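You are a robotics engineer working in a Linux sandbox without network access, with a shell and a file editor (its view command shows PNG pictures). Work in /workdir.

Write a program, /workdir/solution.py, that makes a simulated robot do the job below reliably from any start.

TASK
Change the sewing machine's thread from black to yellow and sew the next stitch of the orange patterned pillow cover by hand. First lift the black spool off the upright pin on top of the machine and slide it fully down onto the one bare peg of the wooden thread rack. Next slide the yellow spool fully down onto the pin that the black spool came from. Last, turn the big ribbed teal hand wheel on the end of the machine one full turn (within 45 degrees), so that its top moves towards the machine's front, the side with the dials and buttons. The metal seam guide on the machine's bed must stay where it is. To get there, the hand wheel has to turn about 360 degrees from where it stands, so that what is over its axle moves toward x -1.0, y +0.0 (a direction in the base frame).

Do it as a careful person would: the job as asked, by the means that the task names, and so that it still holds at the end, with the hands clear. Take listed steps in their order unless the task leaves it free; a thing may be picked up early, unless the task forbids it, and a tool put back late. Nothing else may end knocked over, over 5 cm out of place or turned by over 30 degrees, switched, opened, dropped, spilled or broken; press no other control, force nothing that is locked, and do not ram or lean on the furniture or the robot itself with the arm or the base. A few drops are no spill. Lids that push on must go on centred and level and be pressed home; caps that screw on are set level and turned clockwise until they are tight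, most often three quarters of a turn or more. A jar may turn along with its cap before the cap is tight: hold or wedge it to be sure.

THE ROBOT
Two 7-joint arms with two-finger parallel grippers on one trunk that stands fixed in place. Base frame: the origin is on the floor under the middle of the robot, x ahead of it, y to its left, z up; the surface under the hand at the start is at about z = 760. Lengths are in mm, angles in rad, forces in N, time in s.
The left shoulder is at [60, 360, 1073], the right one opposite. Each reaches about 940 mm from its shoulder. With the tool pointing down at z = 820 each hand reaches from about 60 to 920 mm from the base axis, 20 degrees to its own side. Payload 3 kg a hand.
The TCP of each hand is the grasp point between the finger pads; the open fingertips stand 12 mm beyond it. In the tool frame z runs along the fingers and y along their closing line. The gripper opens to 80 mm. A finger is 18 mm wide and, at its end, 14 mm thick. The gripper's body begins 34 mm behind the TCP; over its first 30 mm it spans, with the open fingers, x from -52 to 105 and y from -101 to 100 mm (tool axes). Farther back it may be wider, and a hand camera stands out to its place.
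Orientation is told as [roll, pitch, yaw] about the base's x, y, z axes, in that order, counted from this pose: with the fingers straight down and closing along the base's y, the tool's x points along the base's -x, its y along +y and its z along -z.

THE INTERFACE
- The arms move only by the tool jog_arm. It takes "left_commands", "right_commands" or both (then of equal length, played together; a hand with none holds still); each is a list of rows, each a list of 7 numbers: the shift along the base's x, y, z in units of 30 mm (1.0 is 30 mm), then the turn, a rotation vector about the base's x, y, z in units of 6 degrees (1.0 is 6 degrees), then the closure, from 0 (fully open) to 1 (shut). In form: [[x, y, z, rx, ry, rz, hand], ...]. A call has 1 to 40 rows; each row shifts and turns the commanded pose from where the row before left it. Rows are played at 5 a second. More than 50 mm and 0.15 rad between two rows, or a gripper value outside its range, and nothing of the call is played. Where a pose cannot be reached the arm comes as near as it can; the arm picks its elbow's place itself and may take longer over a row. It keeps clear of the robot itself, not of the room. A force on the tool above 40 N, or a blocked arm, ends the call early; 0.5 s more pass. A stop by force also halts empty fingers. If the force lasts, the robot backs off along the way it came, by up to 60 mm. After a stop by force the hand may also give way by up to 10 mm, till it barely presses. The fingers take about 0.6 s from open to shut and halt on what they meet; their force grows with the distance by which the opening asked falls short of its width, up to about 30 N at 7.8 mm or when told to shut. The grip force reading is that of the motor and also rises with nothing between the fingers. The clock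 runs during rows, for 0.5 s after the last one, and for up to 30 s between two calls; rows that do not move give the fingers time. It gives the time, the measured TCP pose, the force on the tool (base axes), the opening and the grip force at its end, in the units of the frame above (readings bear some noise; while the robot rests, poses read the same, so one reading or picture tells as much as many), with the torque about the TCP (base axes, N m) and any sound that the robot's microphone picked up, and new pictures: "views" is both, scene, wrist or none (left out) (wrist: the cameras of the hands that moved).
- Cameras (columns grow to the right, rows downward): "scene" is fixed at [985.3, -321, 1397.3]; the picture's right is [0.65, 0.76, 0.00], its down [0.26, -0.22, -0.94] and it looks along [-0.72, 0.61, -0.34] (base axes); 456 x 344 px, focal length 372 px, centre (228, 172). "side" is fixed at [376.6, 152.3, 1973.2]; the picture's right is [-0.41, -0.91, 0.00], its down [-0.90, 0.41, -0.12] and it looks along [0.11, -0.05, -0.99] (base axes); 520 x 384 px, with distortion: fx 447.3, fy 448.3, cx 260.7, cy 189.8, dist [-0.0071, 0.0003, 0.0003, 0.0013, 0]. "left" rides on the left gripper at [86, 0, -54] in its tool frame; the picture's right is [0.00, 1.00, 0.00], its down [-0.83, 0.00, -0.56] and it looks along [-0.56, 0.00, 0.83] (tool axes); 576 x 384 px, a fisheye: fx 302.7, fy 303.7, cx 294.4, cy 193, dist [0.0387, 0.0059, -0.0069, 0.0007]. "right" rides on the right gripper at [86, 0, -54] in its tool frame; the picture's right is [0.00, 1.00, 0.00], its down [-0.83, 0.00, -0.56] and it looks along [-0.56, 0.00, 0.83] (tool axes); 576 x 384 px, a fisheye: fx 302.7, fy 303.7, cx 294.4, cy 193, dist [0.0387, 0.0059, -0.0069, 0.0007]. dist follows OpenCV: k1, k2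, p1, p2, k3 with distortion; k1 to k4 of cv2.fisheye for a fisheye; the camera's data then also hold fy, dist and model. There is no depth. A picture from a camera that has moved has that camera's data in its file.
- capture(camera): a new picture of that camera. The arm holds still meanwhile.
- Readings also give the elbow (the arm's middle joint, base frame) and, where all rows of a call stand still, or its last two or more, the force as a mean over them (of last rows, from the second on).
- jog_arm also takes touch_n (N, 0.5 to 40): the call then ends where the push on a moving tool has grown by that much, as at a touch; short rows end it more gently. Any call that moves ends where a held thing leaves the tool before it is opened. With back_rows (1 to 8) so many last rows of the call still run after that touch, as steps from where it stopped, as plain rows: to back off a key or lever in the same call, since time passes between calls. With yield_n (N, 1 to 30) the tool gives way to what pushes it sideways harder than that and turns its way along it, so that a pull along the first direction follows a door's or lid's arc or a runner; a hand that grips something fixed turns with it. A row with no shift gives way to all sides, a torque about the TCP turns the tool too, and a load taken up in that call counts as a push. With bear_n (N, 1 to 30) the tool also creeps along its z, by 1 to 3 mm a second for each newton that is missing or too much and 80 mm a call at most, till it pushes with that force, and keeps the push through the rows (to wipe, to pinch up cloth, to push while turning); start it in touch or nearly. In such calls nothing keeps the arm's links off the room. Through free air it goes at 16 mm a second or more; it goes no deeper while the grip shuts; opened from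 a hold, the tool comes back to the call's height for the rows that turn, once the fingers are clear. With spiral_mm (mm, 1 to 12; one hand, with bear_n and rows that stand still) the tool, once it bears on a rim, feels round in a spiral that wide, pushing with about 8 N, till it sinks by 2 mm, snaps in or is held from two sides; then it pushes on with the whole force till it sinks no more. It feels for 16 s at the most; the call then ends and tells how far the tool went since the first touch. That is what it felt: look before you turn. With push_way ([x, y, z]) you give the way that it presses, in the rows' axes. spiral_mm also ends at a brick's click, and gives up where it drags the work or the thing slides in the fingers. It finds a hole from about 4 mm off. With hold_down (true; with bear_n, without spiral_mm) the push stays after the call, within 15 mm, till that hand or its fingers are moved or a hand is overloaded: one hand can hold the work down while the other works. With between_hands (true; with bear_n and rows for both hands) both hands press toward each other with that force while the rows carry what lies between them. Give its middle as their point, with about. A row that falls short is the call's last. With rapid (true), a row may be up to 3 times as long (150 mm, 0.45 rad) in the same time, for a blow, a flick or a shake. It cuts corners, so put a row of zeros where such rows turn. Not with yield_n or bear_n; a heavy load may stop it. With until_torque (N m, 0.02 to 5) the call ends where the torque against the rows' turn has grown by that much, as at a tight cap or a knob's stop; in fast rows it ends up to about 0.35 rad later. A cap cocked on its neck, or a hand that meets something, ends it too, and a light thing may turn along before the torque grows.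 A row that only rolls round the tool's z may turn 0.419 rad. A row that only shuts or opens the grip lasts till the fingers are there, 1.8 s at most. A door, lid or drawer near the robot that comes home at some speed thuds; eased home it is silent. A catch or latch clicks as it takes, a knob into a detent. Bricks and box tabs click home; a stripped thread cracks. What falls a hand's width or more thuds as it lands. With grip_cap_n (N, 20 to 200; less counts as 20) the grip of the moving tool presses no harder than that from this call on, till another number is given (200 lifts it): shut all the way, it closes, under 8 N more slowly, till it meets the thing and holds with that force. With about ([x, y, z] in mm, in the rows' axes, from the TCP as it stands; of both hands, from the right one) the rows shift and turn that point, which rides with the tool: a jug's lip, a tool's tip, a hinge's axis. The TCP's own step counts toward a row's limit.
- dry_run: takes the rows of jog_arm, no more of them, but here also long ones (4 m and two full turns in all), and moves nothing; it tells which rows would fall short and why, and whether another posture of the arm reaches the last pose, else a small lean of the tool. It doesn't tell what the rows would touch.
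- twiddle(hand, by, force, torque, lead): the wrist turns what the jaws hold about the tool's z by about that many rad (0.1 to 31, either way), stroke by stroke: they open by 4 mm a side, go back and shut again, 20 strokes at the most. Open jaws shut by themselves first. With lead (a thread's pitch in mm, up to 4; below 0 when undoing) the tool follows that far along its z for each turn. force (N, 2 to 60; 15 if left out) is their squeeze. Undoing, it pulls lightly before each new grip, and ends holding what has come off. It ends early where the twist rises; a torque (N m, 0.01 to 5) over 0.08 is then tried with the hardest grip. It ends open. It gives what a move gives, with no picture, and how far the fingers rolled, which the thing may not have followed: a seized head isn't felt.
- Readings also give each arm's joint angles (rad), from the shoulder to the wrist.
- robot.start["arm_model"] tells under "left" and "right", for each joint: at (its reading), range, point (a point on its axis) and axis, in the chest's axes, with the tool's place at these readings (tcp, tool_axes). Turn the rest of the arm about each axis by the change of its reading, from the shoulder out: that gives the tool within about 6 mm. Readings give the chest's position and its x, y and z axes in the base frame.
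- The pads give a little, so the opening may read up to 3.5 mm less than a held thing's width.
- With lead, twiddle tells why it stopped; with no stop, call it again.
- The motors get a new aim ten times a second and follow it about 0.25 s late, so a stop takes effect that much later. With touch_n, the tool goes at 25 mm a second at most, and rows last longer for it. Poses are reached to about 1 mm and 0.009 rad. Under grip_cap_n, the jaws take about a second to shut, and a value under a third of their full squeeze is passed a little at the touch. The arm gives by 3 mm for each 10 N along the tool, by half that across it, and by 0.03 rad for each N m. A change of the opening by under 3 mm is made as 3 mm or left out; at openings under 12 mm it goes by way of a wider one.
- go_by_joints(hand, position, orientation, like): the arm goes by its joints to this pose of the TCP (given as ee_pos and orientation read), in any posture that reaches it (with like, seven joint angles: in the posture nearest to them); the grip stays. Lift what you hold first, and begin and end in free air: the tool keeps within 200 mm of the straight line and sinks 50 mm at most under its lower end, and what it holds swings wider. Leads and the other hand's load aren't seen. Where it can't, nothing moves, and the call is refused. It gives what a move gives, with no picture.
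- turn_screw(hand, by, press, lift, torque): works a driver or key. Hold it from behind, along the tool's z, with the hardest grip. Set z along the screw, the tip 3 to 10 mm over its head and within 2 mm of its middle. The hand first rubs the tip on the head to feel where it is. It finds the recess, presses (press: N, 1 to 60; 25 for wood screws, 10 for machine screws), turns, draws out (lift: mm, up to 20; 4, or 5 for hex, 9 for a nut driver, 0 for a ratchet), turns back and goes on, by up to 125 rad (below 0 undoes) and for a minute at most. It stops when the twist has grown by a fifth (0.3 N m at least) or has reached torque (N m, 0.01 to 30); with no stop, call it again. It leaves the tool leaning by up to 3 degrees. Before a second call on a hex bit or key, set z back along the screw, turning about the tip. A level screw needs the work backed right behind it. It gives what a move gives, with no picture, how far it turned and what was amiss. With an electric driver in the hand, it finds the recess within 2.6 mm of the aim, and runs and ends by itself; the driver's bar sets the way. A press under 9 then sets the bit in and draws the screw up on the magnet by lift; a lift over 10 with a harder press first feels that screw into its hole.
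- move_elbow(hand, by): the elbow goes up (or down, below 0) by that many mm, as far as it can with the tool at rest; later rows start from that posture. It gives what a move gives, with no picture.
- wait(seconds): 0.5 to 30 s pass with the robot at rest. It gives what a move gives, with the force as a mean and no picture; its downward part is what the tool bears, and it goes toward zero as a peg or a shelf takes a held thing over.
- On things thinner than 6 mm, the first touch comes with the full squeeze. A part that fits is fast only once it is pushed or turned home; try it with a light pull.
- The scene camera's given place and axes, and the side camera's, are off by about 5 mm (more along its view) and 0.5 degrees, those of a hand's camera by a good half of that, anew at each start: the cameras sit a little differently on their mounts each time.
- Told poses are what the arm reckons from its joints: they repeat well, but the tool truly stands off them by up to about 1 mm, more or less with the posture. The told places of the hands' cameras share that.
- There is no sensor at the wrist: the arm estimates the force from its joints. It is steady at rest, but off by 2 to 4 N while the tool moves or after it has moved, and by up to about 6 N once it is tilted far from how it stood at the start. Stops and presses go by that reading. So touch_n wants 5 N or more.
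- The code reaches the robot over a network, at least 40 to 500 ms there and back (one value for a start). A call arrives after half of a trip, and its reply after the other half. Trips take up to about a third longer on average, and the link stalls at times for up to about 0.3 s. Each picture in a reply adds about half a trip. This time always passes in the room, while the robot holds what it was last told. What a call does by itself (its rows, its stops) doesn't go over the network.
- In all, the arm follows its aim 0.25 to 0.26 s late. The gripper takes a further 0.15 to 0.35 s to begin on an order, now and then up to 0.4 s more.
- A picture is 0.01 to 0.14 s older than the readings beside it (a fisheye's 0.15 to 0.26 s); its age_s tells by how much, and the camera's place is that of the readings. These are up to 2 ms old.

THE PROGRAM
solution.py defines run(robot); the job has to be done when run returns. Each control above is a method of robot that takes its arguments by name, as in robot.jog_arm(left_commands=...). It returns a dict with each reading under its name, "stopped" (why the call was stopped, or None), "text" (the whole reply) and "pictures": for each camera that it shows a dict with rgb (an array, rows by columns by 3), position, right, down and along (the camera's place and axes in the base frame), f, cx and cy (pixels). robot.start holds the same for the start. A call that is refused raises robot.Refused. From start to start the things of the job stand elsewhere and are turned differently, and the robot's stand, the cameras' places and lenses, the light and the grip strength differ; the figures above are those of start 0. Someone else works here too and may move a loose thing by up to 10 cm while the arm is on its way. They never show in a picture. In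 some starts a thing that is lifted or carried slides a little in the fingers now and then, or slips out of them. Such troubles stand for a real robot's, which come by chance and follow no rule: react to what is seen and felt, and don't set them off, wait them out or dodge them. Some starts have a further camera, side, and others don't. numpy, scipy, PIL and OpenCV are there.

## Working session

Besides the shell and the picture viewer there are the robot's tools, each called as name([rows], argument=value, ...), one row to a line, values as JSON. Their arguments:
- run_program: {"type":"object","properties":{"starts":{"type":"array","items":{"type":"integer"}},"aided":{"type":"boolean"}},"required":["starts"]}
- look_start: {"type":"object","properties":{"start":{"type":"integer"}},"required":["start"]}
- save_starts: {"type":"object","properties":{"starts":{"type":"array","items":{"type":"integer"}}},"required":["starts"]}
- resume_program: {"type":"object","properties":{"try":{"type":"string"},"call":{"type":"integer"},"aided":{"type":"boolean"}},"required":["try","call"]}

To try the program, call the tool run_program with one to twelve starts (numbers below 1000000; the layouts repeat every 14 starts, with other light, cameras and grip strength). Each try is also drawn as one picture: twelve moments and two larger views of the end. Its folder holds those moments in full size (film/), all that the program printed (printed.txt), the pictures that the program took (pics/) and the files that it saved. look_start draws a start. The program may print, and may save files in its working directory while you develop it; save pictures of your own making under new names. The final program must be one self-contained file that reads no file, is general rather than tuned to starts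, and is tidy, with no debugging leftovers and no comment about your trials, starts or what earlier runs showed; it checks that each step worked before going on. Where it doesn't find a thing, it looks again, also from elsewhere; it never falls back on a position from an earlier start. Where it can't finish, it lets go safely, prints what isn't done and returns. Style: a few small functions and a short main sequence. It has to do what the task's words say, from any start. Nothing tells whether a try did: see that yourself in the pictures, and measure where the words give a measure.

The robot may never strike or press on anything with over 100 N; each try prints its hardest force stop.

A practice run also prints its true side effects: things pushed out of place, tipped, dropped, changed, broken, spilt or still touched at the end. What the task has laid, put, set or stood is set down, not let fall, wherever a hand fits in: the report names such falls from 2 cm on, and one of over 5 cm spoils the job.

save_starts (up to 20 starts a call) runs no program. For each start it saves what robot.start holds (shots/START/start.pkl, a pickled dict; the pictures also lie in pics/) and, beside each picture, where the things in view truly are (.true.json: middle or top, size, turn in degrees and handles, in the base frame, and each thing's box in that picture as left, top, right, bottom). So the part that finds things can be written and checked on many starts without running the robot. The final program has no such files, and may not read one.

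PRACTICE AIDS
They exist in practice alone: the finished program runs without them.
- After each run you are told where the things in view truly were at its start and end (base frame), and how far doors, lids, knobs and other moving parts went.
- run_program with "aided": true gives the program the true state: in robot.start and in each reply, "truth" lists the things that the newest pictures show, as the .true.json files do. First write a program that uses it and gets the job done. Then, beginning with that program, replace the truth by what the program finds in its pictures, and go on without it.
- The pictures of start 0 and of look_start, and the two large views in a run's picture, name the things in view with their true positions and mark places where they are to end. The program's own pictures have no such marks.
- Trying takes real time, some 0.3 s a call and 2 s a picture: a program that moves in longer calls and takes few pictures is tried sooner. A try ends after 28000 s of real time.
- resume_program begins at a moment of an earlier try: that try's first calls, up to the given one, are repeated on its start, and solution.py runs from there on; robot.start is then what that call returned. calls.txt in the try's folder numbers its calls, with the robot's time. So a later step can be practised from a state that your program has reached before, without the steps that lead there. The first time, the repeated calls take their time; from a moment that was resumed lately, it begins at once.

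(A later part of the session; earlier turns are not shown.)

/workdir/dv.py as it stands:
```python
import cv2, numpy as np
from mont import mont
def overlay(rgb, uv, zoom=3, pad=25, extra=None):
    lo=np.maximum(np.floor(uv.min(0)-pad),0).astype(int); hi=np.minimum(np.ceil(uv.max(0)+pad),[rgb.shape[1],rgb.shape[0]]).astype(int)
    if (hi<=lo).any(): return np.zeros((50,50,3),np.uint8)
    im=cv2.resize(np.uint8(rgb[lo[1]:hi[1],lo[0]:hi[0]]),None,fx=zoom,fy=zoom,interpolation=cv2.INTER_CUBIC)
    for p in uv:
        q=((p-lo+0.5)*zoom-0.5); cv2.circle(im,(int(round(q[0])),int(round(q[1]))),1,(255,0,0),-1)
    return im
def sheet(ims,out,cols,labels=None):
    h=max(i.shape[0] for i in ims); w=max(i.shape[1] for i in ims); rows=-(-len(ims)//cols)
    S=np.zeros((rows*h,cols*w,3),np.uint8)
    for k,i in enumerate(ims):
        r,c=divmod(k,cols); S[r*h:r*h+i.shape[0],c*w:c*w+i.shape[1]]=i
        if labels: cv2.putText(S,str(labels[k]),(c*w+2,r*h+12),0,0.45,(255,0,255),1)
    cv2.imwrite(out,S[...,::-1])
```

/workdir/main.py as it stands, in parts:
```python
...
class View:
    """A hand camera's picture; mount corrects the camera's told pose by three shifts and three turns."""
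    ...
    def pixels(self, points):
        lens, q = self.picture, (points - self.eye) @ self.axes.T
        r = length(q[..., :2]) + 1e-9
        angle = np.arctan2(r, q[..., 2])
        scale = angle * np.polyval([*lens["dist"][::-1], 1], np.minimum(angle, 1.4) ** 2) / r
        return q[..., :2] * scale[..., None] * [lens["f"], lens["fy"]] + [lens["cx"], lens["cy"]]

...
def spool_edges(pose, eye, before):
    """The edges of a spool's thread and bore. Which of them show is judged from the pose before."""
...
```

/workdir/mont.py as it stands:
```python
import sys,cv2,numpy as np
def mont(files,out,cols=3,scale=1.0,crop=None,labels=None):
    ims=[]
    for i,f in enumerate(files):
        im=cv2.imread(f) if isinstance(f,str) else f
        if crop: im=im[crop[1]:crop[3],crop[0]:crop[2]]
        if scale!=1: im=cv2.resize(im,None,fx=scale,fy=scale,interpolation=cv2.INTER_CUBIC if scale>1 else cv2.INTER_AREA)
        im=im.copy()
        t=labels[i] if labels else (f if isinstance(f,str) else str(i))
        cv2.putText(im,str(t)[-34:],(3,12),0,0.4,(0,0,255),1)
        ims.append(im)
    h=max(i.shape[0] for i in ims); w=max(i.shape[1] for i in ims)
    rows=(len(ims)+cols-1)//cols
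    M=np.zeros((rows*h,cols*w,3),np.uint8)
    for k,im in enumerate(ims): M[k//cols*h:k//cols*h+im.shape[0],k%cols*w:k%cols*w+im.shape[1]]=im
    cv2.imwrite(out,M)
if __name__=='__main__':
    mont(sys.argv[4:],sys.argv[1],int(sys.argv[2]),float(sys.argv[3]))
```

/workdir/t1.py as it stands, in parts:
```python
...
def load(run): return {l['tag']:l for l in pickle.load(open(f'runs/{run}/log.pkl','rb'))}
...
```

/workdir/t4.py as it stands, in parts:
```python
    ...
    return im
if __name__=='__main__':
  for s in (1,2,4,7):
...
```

View /workdir/runs/008_start106/film.png

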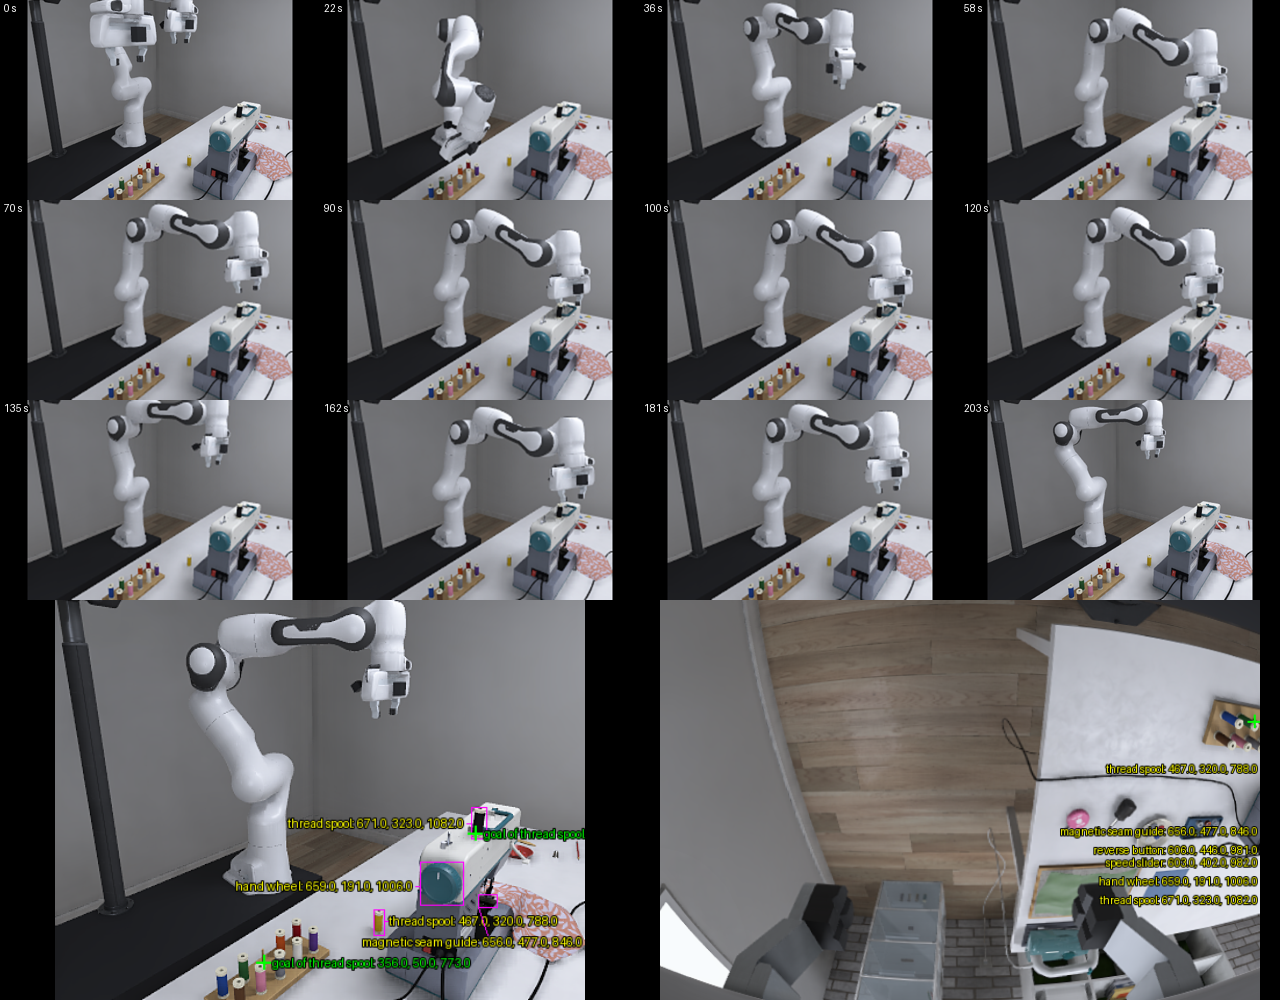

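```bash
cd /workdir && for s in 101 102 103 104 105 106 107 108 109 110 111 113; do echo "== $s"; awk '/see_rack/{exit} {print}' runs/008_start$s/out.txt | grep -v '^r' | cut -c1-150 | awk '/heading/{h=h" | "$2" "$3; next} {if(h)print "   H"h; h=""; print} END{print "   H"h}' | cut -c1-150 | head -7; done
python - <<'EOF'
import pickle
from dv import *
ims=[];lab=[]
for s,k in ((104,0),(106,0),(113,0),(103,0),(105,0),(113,1)):
    L=pickle.load(open(f'runs/008_start{s}/log.pkl','rb')); ims.append(L[k]['pic']['rgb']); lab.append(f'{s} pic{k}')
sheet(ims,'view/a.png',3,lab)
EOF
```

```text
== 101
l 7.3 [ 500.  150. 1240.    0.    0.    0.] [ 0.  -0.3  0.2] F [-0.4  0.7  1.5] w 80.1 pic0 
    guesses [(0.7, [762, 209, 784, 28, 0, 0]), (0.68, [726, 197, 868, 0, 0, 28]), (0.66, [774, 206, 802, 0, 0, 28]), (0.66, [783, 209, 788, 0, 0, 28])
   H | -20.75 0.12 | 0.75 0.18 | -0.50 0.19 | -1.25 0.19 | 13.25 0.12 | -130.50 0.10 | -22.75 0.11 | -33.75 0.06 | -35.75 0.08 | -17.50 0.13 | 160.50 
l 11.9 [ 500.  440. 1240.    0.    0.    0.] [ 0.3  0.  -0.3] F [-1.1 -1.4  1.2] w 80.1 pic1 
    guesses [(0.82, [714, 329, 1082, 0, 0, 28]), (0.82, [714, 329, 1082, 0, 0, 28]), (0.69, [705, 509, 770, 0, 28, 0]), (0.69, [705, 509, 770, 0, 28, 
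   H | 1.00 0.25
l 16.5 [ 330.  150. 1240.    0.   10.    0.] [ 0.3  0.1 -0.5] F [-0.1  1.   1.5] w 80.1 pic2 
== 102
l 8.1 [ 500.  150. 1240.    0.    0.    0.] [ 0.1 -0.5  0.1] F [0.4 0.5 0.3] w 80.0 pic0 
    guesses [(0.85, [674, 272, 1082, 0, 0, 28]), (0.69, [680, 278, 1064, 28, 0, 0]), (0.68, [989, 425, 770, -24, 14, 0]), (0.67, [974, 419, 784, -24, 
   H | 1.25 0.27
l 11.9 [ 330.  150. 1240.    0.   10.    0.] [0.2 0.1 0.3] F [-1.1  0.1  1.1] w 80.0 pic1 
   H
== 103
l 7.7 [ 500.  150. 1240.    0.    0.    0.] [-0.1  0.   0.2] F [-1.  -0.3  0.1] w 80.0 pic0 
    guesses [(1.0, [622, 272, 1082, 0, 0, 28]), (0.9, [625, 272, 1064, 24, 14, 0]), (0.71, [580, 548, 784, 28, 0, 0]), (0.69, [586, 563, 770, -27, 7, 
   H | -0.75 0.28
l 12.1 [ 330.  150. 1240.    0.   10.    0.] [ 0.3 -0.3  0. ] F [-0.6  0.3 -0.4] w 80.0 pic1 
   H
== 104
l 7.4 [ 500.  150. 1240.    0.    0.    0.] [-0.5 -0.4  0.2] F [-2.7 -0.8  1.7] w 80.0 pic0 
    guesses [(0.72, [730, 281, 1064, 28, 0, 0]), (0.65, [1006, 392, 850, -27, 7, 0]), (0.57, [541, 266, 1064, 14, 24, 0]), (0.56, [691, 548, 784, 28, 
   H | -4.25 0.09 | 59.00 0.08 | -127.50 0.12 | 158.75 0.07 | 153.00 0.07 | 6.25 0.13 | 165.50 0.07 | 21.00 0.02 | -22.00 0.13 | -144.00 0.09 | -161.5
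l 11.8 [ 500.  440. 1240.    0.    0.    0.] [-0.4 -0.6  0.2] F [-0.9 -0.4  1. ] w 80.0 pic1 
    guesses [(0.61, [718, 436, 770, -14, 24, 0]), (0.59, [661, 499, 868, 0, 0, 28]), (0.57, [622, 763, 1064, 0, 28, 0]), (0.56, [700, 508, 770, 27, 7,
   H | -103.00 0.06 | -70.50 0.10 | -125.50 0.01 | 151.00 0.06 | -101.50 0.06 | -71.75 0.08 | 152.75 0.06 | -89.00 0.06 | 7.75 0.06 | -106.00 0.06 | -
l 16.3 [ 330.  150. 1240.    0.   10.    0.] [-0.7 -0.3  0.1] F [-0.4 -1.3  0.3] w 80.0 pic2 
== 105
l 6.8 [ 500.  150. 1240.    0.    0.    0.] [ 0.4 -0.3 -0.3] F [1.4 0.4 0.5] w 80.1 pic0 
    guesses [(1.0, [675, 218, 1082, 0, 0, 28]), (0.74, [999, 305, 770, -24, 14, 0]), (0.73, [987, 302, 784, -20, 20, 0]), (0.72, [912, 281, 850, 20, 2
   H | -0.75 0.29
l 10.6 [ 330.  150. 1240.    0.   10.    0.] [ 0.1  0.2 -0.1] F [-0.4 -0.4  1. ] w 80.1 pic1 
   H
== 106
l 7.6 [ 500.  150. 1240.    0.    0.    0.] [ 0.4  0.  -0.2] F [ 0.7 -0.6 -1.2] w 80.1 pic0 
    guesses [(0.83, [670, 324, 1064, 20, 20, 0]), (0.68, [602, 549, 850, 28, 0, 0]), (0.68, [898, 486, 850, 28, 0, 0]), (0.67, [988, 549, 770, -24, 14
   H | -5.75 0.24 | 167.00 0.11 | -25.75 0.22 | 3.00 0.19 | 5.25 0.19 | -79.75 0.20 | -79.75 0.20 | -143.00 0.12 | -79.75 0.19 | -79.00 0.20 | -64.75 
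l 11.5 [ 330.  150. 1240.    0.   10.    0.] [0.1 0.3 0.3] F [0.4 0.3 0.6] w 80.1 pic1 
   H
== 107
l 7.7 [ 500.  150. 1240.    0.    0.    0.] [-0.2 -0.2  0. ] F [-1.4  1.2 -0.3] w 79.9 pic0 
    guesses [(1.0, [673, 276, 1082, 0, 0, 28]), (0.71, [736, 483, 770, 0, 28, 0]), (0.68, [727, 474, 784, 0, 28, 0]), (0.67, [910, 390, 850, -27, 7, 0
   H | -1.50 0.24
l 11.9 [ 330.  150. 1240.    0.   10.    0.] [-0.1  0.8 -0.3] F [-0.8  0.8 -1.6] w 79.9 pic1 
   H
== 108
l 7.2 [ 500.  150. 1240.    0.    0.    0.] [-0.2  0.  -0.2] F [-1.5  0.6 -1. ] w 80.0 pic0 
    guesses [(0.88, [670, 273, 1064, 24, 14, 0]), (0.83, [670, 273, 1082, 0, 0, 28]), (0.73, [991, 426, 770, -24, 14, 0]), (0.73, [973, 417, 784, -27,
   H | -8.50 0.20 | -1.25 0.26
l 10.8 [ 330.  150. 1240.    0.   10.    0.] [ 0.  -0.3 -0.7] F [-0.6 -0.1  0.1] w 80.0 pic1 
   H
== 109
l 7.9 [ 500.  150. 1240.    0.    0.    0.] [-0.3 -0.5 -0.6] F [-0.9 -0.5  0.3] w 80.1 pic0 
    guesses [(0.79, [672, 323, 1064, 24, 14, 0]), (0.67, [988, 536, 784, -24, 14, 0]), (0.66, [514, 284, 1064, 14, 24, 0]), (0.64, [672, 323, 1082, 0,
   H | -9.75 0.20 | 3.75 0.17 | -119.00 0.13 | -2.75 0.27
l 11.4 [ 330.  150. 1240.    0.   10.    0.] [ 0.   0.1 -0.3] F [-0.4 -0.8  0.3] w 80.1 pic1 
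   H
== 110
l 8.2 [ 500.  150. 1240.    0.    0.    0.] [-0.3  0.3  0.2] F [ 0.5  1.2 -0.4] w 80.0 pic0 
    guesses [(0.86, [672, 270, 1064, 24, 14, 0]), (0.74, [669, 270, 1082, 0, 0, 28]), (0.65, [993, 420, 770, -24, 14, 0]), (0.64, [906, 381, 850, -27,
   H | -7.50 0.22 | -2.50 0.29
l 12.5 [ 330.  150. 1240.    0.   10.    0.] [0.2 0.5 0.3] F [0.7 0.7 0.5] w 80.0 pic1 
   H
== 111
l 7.7 [ 500.  150. 1240.    0.    0.    0.] [0.3 0.2 0. ] F [ 0.6 -0.3 -1. ] w 79.9 pic0 
    guesses [(1.0, [667, 222, 1082, 0, 0, 28]), (0.63, [679, 225, 1064, 27, 7, 0]), (0.63, [973, 303, 770, 14, 24, 0]), (0.63, [961, 300, 784, 14, 24,
   H | 2.50 0.24
l 11.4 [ 330.  150. 1240.    0.   10.    0.] [ 0.4  0.6 -0.5] F [ 1.3 -0.8 -0.5] w 79.9 pic1 
   H
== 113
l 6.9 [ 500.  150. 1240.    0.    0.    0.] [-0.2 -0.1  0.1] F [-1.  -1.2 -0.2] w 80.0 pic0 
    guesses [(1.0, [718, 274, 1082, 0, 0, 28]), (0.79, [712, 271, 1082, 0, 0, 28]), (0.74, [718, 277, 1064, 28, 0, 0]), (0.64, [703, 490, 770, 0, 28, 
   H | 1.25 0.09 | -1.25 0.10 | 140.00 0.08 | -40.25 0.07 | -39.00 0.08 | -11.50 0.01 | 57.50 0.04 | -144.00 0.09 | 160.00 0.08 | 161.25 0.08 | -147.0
l 11.5 [ 500.  440. 1240.    0.    0.    0.] [-0.1 -0.2  0.6] F [ 0.5 -1.1 -0.2] w 80.0 pic1 
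    guesses [(0.6, [697, 444, 802, 0, 0, 28]), (0.59, [661, 450, 850, 0, 28, 0]), (0.59, [697, 507, 770, 27, 7, 0]), (0.58, [706, 444, 788, 0, 0, 28])
   H | -55.50 0.05 | -33.25 0.06 | 153.00 0.06 | -113.25 0.05 | -103.00 0.05 | 98.25 0.01 | -68.50 0.10 | -47.75 0.05 | 150.75 0.06 | -47.25 0.07 | 2.
l 16.4 [ 330.  150. 1240.    0.   10.    0.] [ 0.2 -0.3  0.1] F [-1.  -0.6 -0.8] w 80.0 pic2 
```

View /workdir/view/a.png

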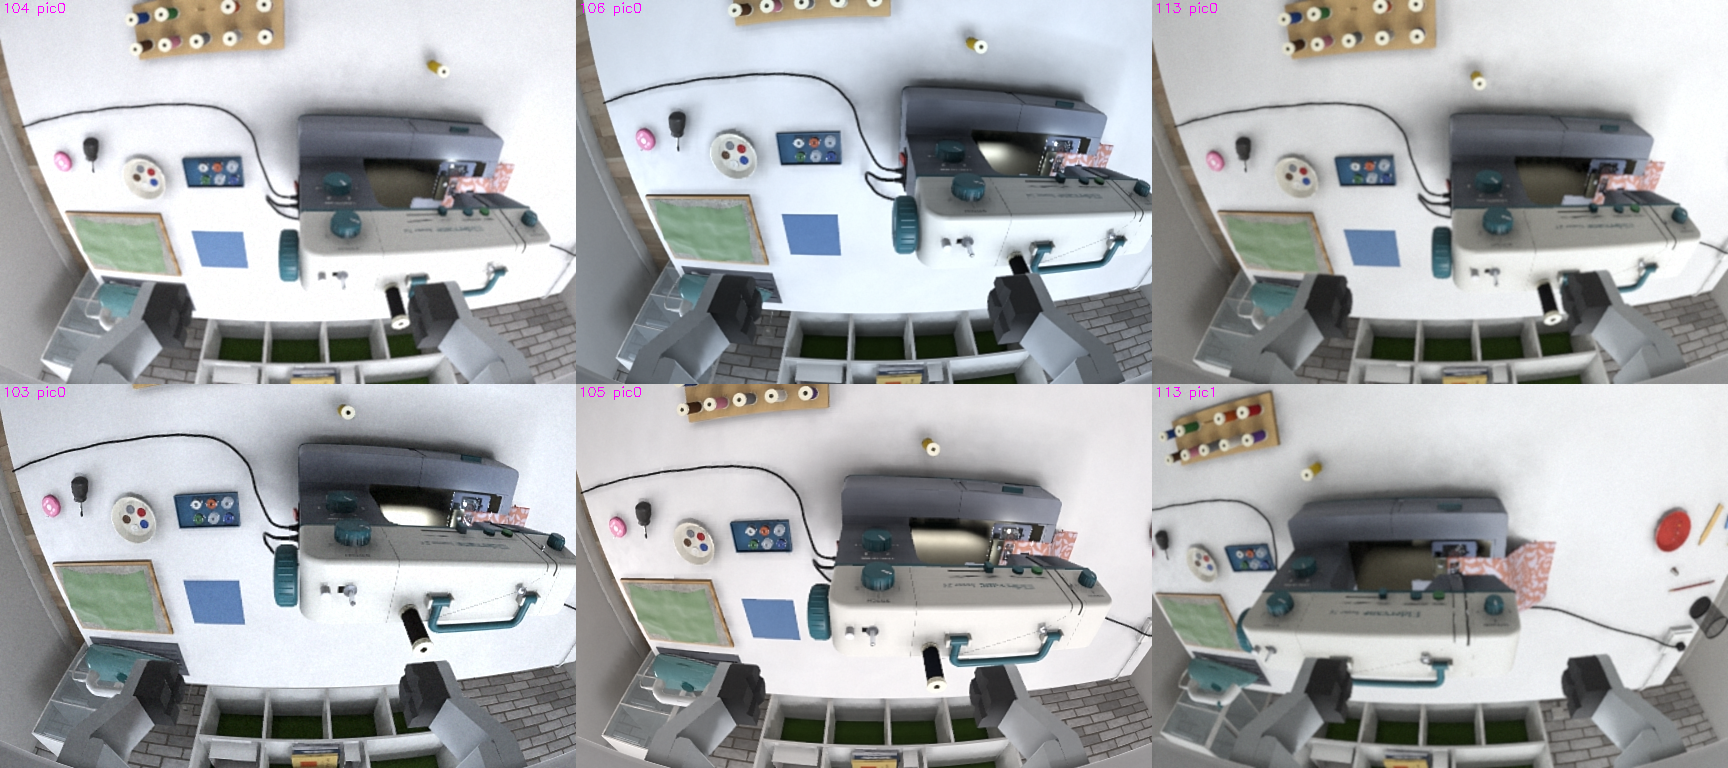

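```bash
cd /workdir && for s in 103 105; do echo "=== $s"; grep -n -B7 -A2 TROUBLE runs/008_start$s/out.txt | cut -c1-210; done; for s in 101 102 103 105 107 108 109 110 111; do echo "=== $s"; grep -E 'ENTRY|lag|post|SEAT|turned|centre' runs/008_start$s/out.txt | sed 's/  */ /g' | tr '\n' ';' | cut -c1-1100; echo; done
```

```text
=== 103
284-    fit_spool [ 635.36  271.08 1080.68   25.96    0.53   10.48] 0.26 0.75 fit#111
285-    fit_spool [ 627.19  270.7  1080.53   23.14   -0.44   15.75] 0.24 0.98 fit#112
286-    fit_spool [ 620.94  270.54 1087.04   23.9     0.46   14.59] 0.36 0.87 fit#113
287-    fit_spool [ 641.57  271.13 1075.99   18.93   -0.68   20.62] 0.41 0.78 fit#114
288-    HOLD [  0.85   0.72   8.55  -5.74  -0.14 -27.41] 0.67
289-    SEAT [13.54 -0.63  0.18]
290-l 260.7 [ 632.7  270.7 1081.    -0.6  -11.2   -1.1] [ 1.4  0.  10.2] F [-0.1 -0.8 17.3] w 20.0  
291:    TROUBLE the left arm did not get to its goal
292-l 262.9 [ 634.1  270.7 1151.2   -0.6  -11.2   -1.1] [ -1.4   0.2 -10.7] F [-2.  -0.2  0.1] w 20.0  
293:    TROUBLE the left arm did not get to its goal
294-l 265.0 [ 632.7  270.9 1200.5   -0.6  -11.2   -1.1] [0.1 0.1 0.6] F [-1.  -1.4 -0.6] w 20.0  
295-l 269.8 [380.7 255.6 841.5  -0.3 -11.8  30. ] [-0.4  0.3  0.9] F [ 0.7 -0.1  0.3] w 20.0  
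=== 105
176-l 195.9 [ 677.4  222.2 1152.3    0.1  -10.4   -0.7] [-2.  -2.3  2.8] F [ 0.7 -1.8  0.2] w 19.8  
177-l 197.2 [ 678.6  223.5 1148.7    0.1  -10.4   -0.7] [-1.4 -2.1  3. ] F [-0.5 -0.1  1.2] w 19.8  
178-l 198.4 [ 678.8  224.  1145.8    0.1  -10.4   -0.7] [-1.6 -2.5  2.8] F [-1.3  0.2 -0.3] w 19.8  
179-l 199.7 [ 678.9  224.4 1143.7    0.1  -10.4   -0.7] [-0.8 -2.5  2.7] F [-0.4  0.3 -0.8] w 19.8  
180-l 200.9 [ 678.5  224.5 1141.6    0.1  -10.4   -0.7] [-1.7 -2.4  4.3] F [0.3 0.2 2.2] w 19.8  
181-    ENTRY (-1.1, 0) [-0.61 -0.05  3.57]
182-l 202.8 [ 678.5  224.5 1135.6    0.1  -10.4   -0.7] [-1.9 -2.5 10.3] F [-0.6  0.8 13.5] w 19.8  
183:    TROUBLE the left arm did not get to its goal
184-l 204.8 [ 676.6  222.  1205.9    0.1  -10.4   -0.7] [ 0.2  0.  -7. ] F [-0.9  0.   1.7] w 19.8  
185-l 209.9 [438.2 205.3 845.2   0.1 -10.4   0. ] [ 0.6 -0.6 -7.6] F [1.8 0.8 1. ] w 19.8  
=== 101
 post [-0.38 -0.16 2.27] 1.00 fit#5; ENTRY (0, 0) [-0.02 -0.21 2.51]; lag -0.40; lag -0.40; SEAT [ 0.39 -0.4 0.74]; post [-0.58 0.08 2.35] 1.00 fit#14; ENTRY (0, 0) [0.72 0.37 1.98]; lag 0.00; lag -0.10; SEAT [0.25 0.15 0.13]; centre [ 707.85 190.92 1005.93]; turned 190.00; turned 354.00;

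=== 102
 post [-1.57 -0.21 2.23] 1.00 fit#5; ENTRY (0, 0) [-0.4 0.35 1.75]; lag 0.50; lag 0.00; SEAT [ 0.95 -0.26 1.69]; post [-0.26 -0.02 2.38] 1.00 fit#14; ENTRY (0, 0) [-0.09 0.17 2.02]; lag 0.20; lag 0.40; SEAT [-0.28 -0.19 0.34]; centre [ 656.7 140.65 1004.99]; turned 188.00; turned 357.00;

=== 103
 post [ 0.07 -1.32 2.28] 0.69 fit#5; ENTRY (0, 0) [-0.93 0.28 1.9 ]; lag 0.10; lag 0.00; SEAT [-0.2 -0.6 0.99]; post [-0.48 0.28 2.42] 1.00 fit#14; ENTRY (0, 0) [-0.21 0.12 2.12]; lag 4.50; ENTRY (1.1, 0) [-0.16 0.12 2.01]; lag 5.10; ENTRY (-1.1, 0) [0.12 0.52 4.12]; lag 6.00; ENTRY (0, 1.1) [-0.41 0. 4.54]; lag 6.00; ENTRY (0, -1.1) [0.08 0.01 2.12]; lag 0.20; lag -0.10; ENTRY (2.2, 0) [0.66 0.15 1.98]; lag -0.10; lag 0.00; SEAT [13.69 -0.68 0.2 ]; SEAT [13.46 -0.63 0.3 ]; SEAT [13.53 -0.54 0.34]; SEAT [13.54 -0.63 0.18]; post [0.48 0.05 2.42] 1.00 fit#120; ENTRY (0, 0) [0.11 0.54 1.75]; lag 0.50; lag 0.20; SEAT [ 0.05 -0.24 0.24]; centre [ 607.19 140.13 1005.56]; turned 192.00; turned 354.00;

=== 105
 post [-0.71 -0.65 2.3 ] 1.00 fit#5; ENTRY (0, 0) [-0.43 -0.19 2.54]; lag -0.30; lag 0.10; SEAT [ 0.86 -0.24 1.39]; post [-0.09 0.24 2.41] 1.00 fit#30; ENTRY (0, 0) [-0.37 -0.13 2.08]; lag 5.20; ENTRY (1.1, 0) [-0.04 -0.31 2.09]; lag 2.60; ENTRY (-1.1, 0) [-0.61 -0.05 3.57]; post [ 0.11 -0.29 2.38] 0.93 fit#71; ENTRY (0, 0) [-0.2 0.21 2.2 ]; lag 0.30; lag -0.10; SEAT [0.09 0.01 0.22]; centre [ 658.3 90.42 1005.72]; turned 187.00; turned 359.00;

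=== 107
 post [-0.35 0.07 2.22] 1.00 fit#5; ENTRY (0, 0) [-0.27 0.07 2.25]; lag 0.10; lag -0.40; SEAT [-0.1 -0.29 0.69]; post [ 0.1 -0.08 2.38] 1.00 fit#14; ENTRY (0, 0) [-0.26 -0.31 2.45]; lag -0.10; lag -0.20; SEAT [ 0.21 -0.73 -0.13]; centre [ 657.96 139.53 1005.61]; turned 186.00; turned 361.00;

=== 108
 post [-0.79 0.02 2.24] 1.00 fit#5; ENTRY (0, 0) [-0.11 -0.09 1.81]; lag 0.30; lag 0.60; SEAT [-0.29 -0.07 0.45]; post [ 0.22 -0.4 2.37] 1.00 fit#14; ENTRY (0, 0) [ 0.52 -0.51 2.27]; lag 5.00; ENTRY (1.1, 0) [-0.15 -0.49 1.94]; lag 4.90; ENTRY (-1.1, 0) [ 0.16 -0.45 1.92]; lag 5.50; ENTRY (0, 1.1) [-0.16 0.47 2.01]; lag 4.90; ENTRY (0, -1.1) [-0.02 -0.1 1.95]; lag 4.80; ENTRY (2.2, 0) [-0.39 -0.74 1.9 ]; lag 5.10; ENTRY (-2.2, 0) [ 0.1 -0.26 1.76]; lag 5.40; ENTRY (1.1, 1.1) [-0.23 0.33 2.1 ]; lag 5.10; ENTRY (-1.1, -1.1) [-0.36 0. 2.21]; lag 4.50; ENTRY (1.1, -1.1) [0.04 0.04 1.34]; lag 5.50; ENTRY (-1.1, 1.1) [ 0.75 -0.3 1.97]; lag 0.10; lag 0.10; SEAT [-0.83 0.95 -0.43]; centre [ 658.48 141.4 1005.74]; turned 186.00; turned 361.00;

=== 109
 post [0.59 0.12 2.29] 1.00 fit#21; ENTRY (0, 0) [ 0.23 -0.01 1.93]; lag -0.10; lag 0.70; SEAT [-0.26 -0.57 -0.5 ]; post [-0.01 -0.11 2.45] 1.00 fit#40; ENTRY (0, 0) [0.26 0.36 1.7 ]; lag 3.70; ENTRY (1.1, 0) [-0.19 0.28 2.28]; lag 4.10; ENTRY (-1.1, 0) [-0.68 -0.66 2.17]; lag 4.90; ENTRY (0, 1.1) [0.6 0.33 2.21]; lag 4.30; ENTRY (0, -1.1) [-0.65 0.34 2.21]; lag 4.50; ENTRY (2.2, 0) [-0.17 -0.17 2.32]; lag 4.90; ENTRY (-2.2, 0) [ 0.53 -0.14 2.07]; lag 4.80; ENTRY (1.1, 1.1) [0.02 0.56 2.04]; lag 5.20; ENTRY (-1.1, -1.1) [0.46 0.13 1.61]; lag 5.50; ENTRY (1.1, -1.1) [-0.28 0.21 2.22]; lag 4.70; ENTRY (-1.1, 1.1) [-0.17 -0.26 2.21]; lag 4.70; post [0.43 0.18 2.42] 1.00 fit#73; ENTRY (0, 0) [-0.24 0.23 1.91]; lag -0.20; lag 0.30;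 SEAT [-0.66 -0.28 -0.46]; centre [ 659.4 190.3 1005.32]; turned 186.00; turned 359.00;

=== 110
 post [-0.8 -0.15 2.2 ] 1.00 fit#13; ENTRY (0, 0) [-0.02 -0.08 2.34]; lag 0.00; lag -0.20; SEAT [ 0.19 -0.1 1.21]; post [-0.61 0.07 2.29] 0.90 fit#22; ENTRY (0, 0) [ 0.35 -0.09 1.93]; lag 0.70; lag 0.80; SEAT [0.19 0.25 0.42]; centre [ 658.55 140.41 1006.03]; turned 187.00; turned 359.00;

=== 111
 post [-0.19 -0.48 2.24] 0.99 fit#5; ENTRY (0, 0) [-0.06 -0.18 1.76]; lag 0.40; lag 0.30; SEAT [-0.14 -0.24 0.87]; post [-0.15 0.28 2.3 ] 1.00 fit#14; ENTRY (0, 0) [-0.1 0.27 2.27]; lag 0.30; lag -0.10; SEAT [0.19 0.44 0.4 ]; centre [ 657.62 91.44 1005.73]; turned 188.00; turned 358.00;
```

```bash
cd /workdir && for s in 108 109 103 105; do echo "=== $s"; grep -E 'HOLD|ENTRY|post|mount|SEAT|TROUBLE' runs/008_start$s/out.txt | cut -c1-90 | awk '/ENTRY/{printf "   %s\n",$0; next} {printf "\n%s",$0}' | grep -v '^$' | head -32; done
```

```text
=== 108
    mount [-1.42 -1.09 -1.07  0.1  -0.21  0.18] [0.04 0.18 0.6 ] [9, 9, 9, 9, 10]
    HOLD [  0.4    0.45  10.88  -0.19   0.13 -28.  ] 0.96
    HOLD [  0.48   0.18  10.9    0.04   0.11 -28.  ] 0.99
    HOLD [  0.71   0.28  10.47   0.15   0.02 -28.  ] 0.97
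    post [-0.79  0.02  2.24] 1.00 fit#5
    HOLD [  0.55   0.3   10.23   0.11   0.04 -28.  ] 0.96       ENTRY (0, 0) [-0.11 -0.09  1.81]
    HOLD [  0.51   0.19  10.49   0.15   0.06 -28.  ] 0.96
    HOLD [  0.73   0.38  10.59   0.14  -0.1  -28.  ] 0.96
    SEAT [-0.29 -0.07  0.45]
    HOLD [  0.75   0.22   9.09   0.01   0.03 -28.  ] 0.84
    HOLD [  0.09   0.13   9.35  -0.11  -0.01 -28.  ] 0.86
    post [ 0.22 -0.4   2.37] 1.00 fit#14
    HOLD [  0.32   0.2    9.2   -0.08  -0.06 -28.  ] 0.91       ENTRY (0, 0) [ 0.52 -0.51  2.27]
    HOLD [  0.8    0.1    9.53  -0.08  -0.01 -28.  ] 0.90       ENTRY (1.1, 0) [-0.15 -0.49  1.94]
    HOLD [  0.54   0.41   8.95  -0.03   0.03 -28.  ] 0.92       ENTRY (-1.1, 0) [ 0.16 -0.45  1.92]
    HOLD [  0.57   0.33   9.36  -0.13   0.03 -28.  ] 0.96       ENTRY (0, 1.1) [-0.16  0.47  2.01]
    HOLD [  0.3    0.14   9.42  -0.16   0.02 -28.  ] 0.90       ENTRY (0, -1.1) [-0.02 -0.1   1.95]
    HOLD [  0.26   0.26   9.16  -0.23  -0.02 -28.  ] 0.96       ENTRY (2.2, 0) [-0.39 -0.74  1.9 ]
    HOLD [  0.23   0.3    9.11  -0.18  -0.01 -28.  ] 0.89       ENTRY (-2.2, 0) [ 0.1  -0.26  1.76]
    HOLD [  0.37   0.2    9.17  -0.26  -0.   -28.  ] 0.90       ENTRY (1.1, 1.1) [-0.23  0.33  2.1 ]
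    HOLD [  0.33   0.38   9.26  -0.22   0.04 -28.  ] 0.90       ENTRY (-1.1, -1.1) [-0.36  0.    2.21]
    HOLD [  0.42   0.32   9.32  -0.22   0.02 -28.  ] 0.92       ENTRY (1.1, -1.1) [0.04 0.04 1.34]
    HOLD [  0.39   0.49   8.99  -0.26   0.04 -28.  ] 0.90       ENTRY (-1.1, 1.1) [ 0.75 -0.3   1.97]
    HOLD [  0.63   0.2    9.1   -0.31   0.02 -28.  ] 0.93
    HOLD [  0.22   0.25   9.6   -0.58  -0.03 -27.99] 0.93
    SEAT [-0.83  0.95 -0.43]
=== 109
    mount [-0.04 -0.58  7.39 -0.19 -0.36  0.42] [0.04 0.12 0.29] [9, 9, 9, 9, 9]
    HOLD [  0.28   0.5   10.7   -0.11   0.07 -28.  ] 0.85
    HOLD [  1.46   0.6   12.1   -6.85   0.05 -27.15] 0.62
    HOLD [ -0.13   0.44  10.64   0.02   0.11 -28.  ] 0.82
    post [0.59 0.12 2.29] 1.00 fit#21
    HOLD [ -0.24   0.65  10.87   0.03   0.12 -28.  ] 0.76       ENTRY (0, 0) [ 0.23 -0.01  1.93]
    HOLD [  0.07   0.74  10.51  -0.     0.12 -28.  ] 0.76
    HOLD [ -0.04   0.55  10.9    0.03   0.1  -28.  ] 0.82
    SEAT [-0.26 -0.57 -0.5 ]
    HOLD [ -0.69   0.73  10.62  -5.55  -0.12 -27.44] 0.72
    HOLD [ -8.57  -0.25  12.76  -7.3   -1.27 -27.  ] 0.61
    post [-0.01 -0.11  2.45] 1.00 fit#40
    HOLD [ -1.07   0.47   9.71  -4.01  -0.03 -27.71] 0.69       ENTRY (0, 0) [0.26 0.36 1.7 ]
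    HOLD [ -1.76   0.85   8.    -0.55   0.08 -27.99] 0.68       ENTRY (1.1, 0) [-0.19  0.28  2.28]
    HOLD [ -1.25   0.69   7.49  -0.31   0.06 -28.  ] 0.73       ENTRY (-1.1, 0) [-0.68 -0.66  2.17]
    HOLD [ -1.1    0.48   7.74  -0.41   0.08 -28.  ] 0.72       ENTRY (0, 1.1) [0.6  0.33 2.21]
    HOLD [ -1.3    0.98   7.64  -0.39   0.04 -28.  ] 0.76       ENTRY (0, -1.1) [-0.65  0.34  2.21]
    HOLD [ -0.9    0.6    7.43  -0.42   0.06 -28.  ] 0.75       ENTRY (2.2, 0) [-0.17 -0.17  2.32]
    HOLD [ -1.05   0.68   7.48  -0.37   0.04 -28.  ] 0.75       ENTRY (-2.2, 0) [ 0.53 -0.14  2.07]
    HOLD [ -1.04   0.41   7.31  -0.39   0.03 -28.  ] 0.74       ENTRY (1.1, 1.1) [0.02 0.56 2.04]
    HOLD [ -1.06   0.75   7.24  -0.42   0.03 -28.  ] 0.74       ENTRY (-1.1, -1.1) [0.46 0.13 1.61]
    HOLD [ -1.16   0.56   7.34  -0.47   0.03 -28.  ] 0.75       ENTRY (1.1, -1.1) [-0.28  0.21  2.22]
    HOLD [ -1.23   0.85   7.46  -0.5    0.1  -28.  ] 0.76       ENTRY (-1.1, 1.1) [-0.17 -0.26  2.21]
    TROUBLE the yellow spool did not go on
    HOLD [ -1.48   0.78   7.81  -0.59   0.1  -27.99] 0.92
    HOLD [ -0.31   0.4   10.62  -0.33   0.08 -28.  ] 0.79
    HOLD [ -0.15   0.39  10.57  -0.29   0.09 -28.  ] 0.77
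    post [0.43 0.18 2.42] 1.00 fit#73
    HOLD [ -0.39   0.58  10.34  -0.27   0.11 -28.  ] 0.77       ENTRY (0, 0) [-0.24  0.23  1.91]
    HOLD [ -0.07   0.47  10.69  -0.35   0.09 -28.  ] 0.81
    HOLD [ -0.27   0.61  10.61  -0.46   0.14 -28.  ] 0.81
    SEAT [-0.66 -0.28 -0.46]
=== 103
    mount [ 3.68  0.95  1.23 -0.17  0.86 -0.85] [0.06 0.3  0.57] [9, 9, 9, 9, 9]
    HOLD [ -0.14   0.56  10.71  -0.16  -0.02 -28.  ] 0.99
    HOLD [ -0.36   0.5   10.9   -0.08  -0.05 -28.  ] 0.88
    HOLD [ -0.25   0.38  10.98  -0.15  -0.04 -28.  ] 1.00
    post [ 0.07 -1.32  2.28] 0.69 fit#5
    HOLD [ -0.25   0.93  10.61  -0.11   0.   -28.  ] 0.99       ENTRY (0, 0) [-0.93  0.28  1.9 ]
    HOLD [ -0.08   0.98  10.9    0.    -0.03 -28.  ] 0.98
    HOLD [ -0.19   0.78  10.81  -0.12  -0.1  -28.  ] 0.92
    SEAT [-0.2  -0.6   0.99]
    HOLD [  3.24   0.13   6.51  -3.26   0.4  -27.81] 0.74
    HOLD [  0.73   0.33   8.78  -5.2    0.   -27.51] 0.75
    post [-0.48  0.28  2.42] 1.00 fit#14
    HOLD [  0.86   0.73   9.11  -5.09   0.04 -27.53] 0.69       ENTRY (0, 0) [-0.21  0.12  2.12]
    HOLD [  1.16   0.63   8.55  -5.06  -0.07 -27.54] 0.68       ENTRY (1.1, 0) [-0.16  0.12  2.01]
    HOLD [ 10.1    0.79   3.82  -5.24  -0.21 -27.5 ] 0.62       ENTRY (-1.1, 0) [0.12 0.52 4.12]
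    HOLD [ 10.99   1.     3.37  -4.93  -0.11 -27.56] 0.63       ENTRY (0, 1.1) [-0.41  0.    4.54]
    HOLD [  0.72   0.69   9.03  -5.43  -0.08 -27.47] 0.74       ENTRY (0, -1.1) [0.08 0.01 2.12]
    HOLD [ 10.45   0.74   4.03  -5.23  -0.17 -27.51] 0.62
    HOLD [ 10.09   0.82   3.87  -5.46  -0.29 -27.46] 0.63       ENTRY (2.2, 0) [0.66 0.15 1.98]
    HOLD [  9.86   0.91   4.44  -5.51  -0.39 -27.45] 0.60
    HOLD [  0.93   0.6    8.61  -5.34  -0.14 -27.49] 0.64
    SEAT [13.69 -0.68  0.2 ]
    HOLD [  1.29   0.6    8.44  -5.26  -0.15 -27.5 ] 0.71
    SEAT [13.46 -0.63  0.3 ]
    HOLD [  1.09   0.71   8.33  -5.4   -0.14 -27.47] 0.64
    SEAT [13.53 -0.54  0.34]
    HOLD [  0.85   0.72   8.55  -5.74  -0.14 -27.41] 0.67
    SEAT [13.54 -0.63  0.18]
    TROUBLE the left arm did not get to its goal
    TROUBLE the left arm did not get to its goal
    HOLD [  0.68   0.09   8.57  -4.5   -0.12 -27.64] 0.71
    HOLD [ -0.94   0.64   9.95  -0.11  -0.02 -28.  ] 0.87
=== 105
    mount [ 0.49 -1.61 -5.69 -0.55 -0.29  0.38] [0.07 0.62 0.87] [9, 9, 9, 9, 10]
    mount [ 0.54 -2.56 -5.1  -0.3  -0.22  0.07] [0.06 0.3  0.51] [9, 9, 9, 9, 10]
    HOLD [  0.25  -0.05  12.76  -0.05   0.03 -28.  ] 1.00
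    HOLD [  0.01   0.05  12.73   0.08   0.01 -28.  ] 0.99
    HOLD [  0.13   0.07  12.46   0.19   0.02 -28.  ] 0.99
    post [-0.71 -0.65  2.3 ] 1.00 fit#5
    HOLD [  0.45  -0.03  12.33   0.15   0.02 -28.  ] 0.99       ENTRY (0, 0) [-0.43 -0.19  2.54]
    HOLD [  0.4    0.05  12.53   0.18   0.03 -28.  ] 0.99
    HOLD [  0.08   0.32  12.19   0.4   -0.06 -28.  ] 0.99
    SEAT [ 0.86 -0.24  1.39]
    HOLD [  7.26  -0.32  12.06  -8.86  -0.51 -26.56] 0.71
    HOLD [ 12.67   0.29   7.13  -3.18   0.14 -27.82] 0.60
    post [-0.09  0.24  2.41] 1.00 fit#30
    HOLD [  1.03   0.19  15.03  -8.32   0.17 -26.73] 0.76       ENTRY (0, 0) [-0.37 -0.13  2.08]
    HOLD [  2.8    0.42  17.67  -9.78  -0.95 -26.22] 0.61       ENTRY (1.1, 0) [-0.04 -0.31  2.09]
    HOLD [  9.36   0.12  10.55  -5.07   0.05 -27.54] 0.58       ENTRY (-1.1, 0) [-0.61 -0.05  3.57]
    TROUBLE the left arm did not get to its goal
    HOLD [  1.31   0.53  15.56  -5.5   -0.04 -27.46] 0.76
    HOLD [  1.09   0.02   8.9   -0.16   0.25 -28.  ] 0.80
    HOLD [  1.43   0.24   8.83  -0.21   0.15 -28.  ] 0.79
    post [ 0.11 -0.29  2.38] 0.93 fit#71
    HOLD [  1.44   0.23   9.12  -0.24   0.1  -28.  ] 0.84       ENTRY (0, 0) [-0.2   0.21  2.2 ]
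    HOLD [  1.21   0.1    8.96  -0.23   0.03 -28.  ] 0.84
    HOLD [  1.1   -0.07   8.8   -0.18  -0.04 -28.  ] 0.84
    SEAT [0.09 0.01 0.22]
```

```bash
cd /workdir && cat > hv.py <<'EOF'
import sys,pickle,re
from dv import *
src=open('main.py').read(); exec(src)
def trace(*a,**k): pass
def holds(run):
    out=[];pic=None
    for l in open(run+'/out.txt'):
        m=re.search(r' pic(\d+)',l)
        if m: pic=int(m.group(1))
        if 'HOLD' in l: out.append((pic,np.array(l[l.index('[')+1:l.index(']')].split(),float),float(l.split()[-1])))
    return out
if __name__=='__main__':
    ims=[];lab=[]
    for a in sys.argv[2:]:
        r,ks=a.split(':'); run='runs/'+r; L=pickle.load(open(run+'/log.pkl','rb')); H=holds(run)
        for k in ks.split(','):
            pic,h,s=H[int(k)]; l=L[pic]; v=View(l['pic'],l['mount']); pose=np.r_[l['p']+l['R']@h[:3],l['R']@h[3:]]
            uv=v.pixels(spool_edges(pose,v.eye,pose)[:,0])
            im=cv2.resize(l['pic']['rgb'][170:384,210:380],None,fx=2.2,fy=2.2,interpolation=cv2.INTER_CUBIC)
            for p in uv: cv2.circle(im,tuple(int(round(x)) for x in (p-[210,170]+.5)*2.2-.5),1,(255,0,0),-1)
            ims.append(im); lab.append(f'{r[-3:]} h{k} pic{pic} {h[[0,2,3]].round(1)} {s}')
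    sheet(ims,'view/a.png',int(sys.argv[1]),lab)
EOF
python hv.py 5 008_start109:1,6,7,8,10 008_start103:6,7,8,10,13 008_start105:6,7,8 008_start108:8,12
```

```text
(no output)
```

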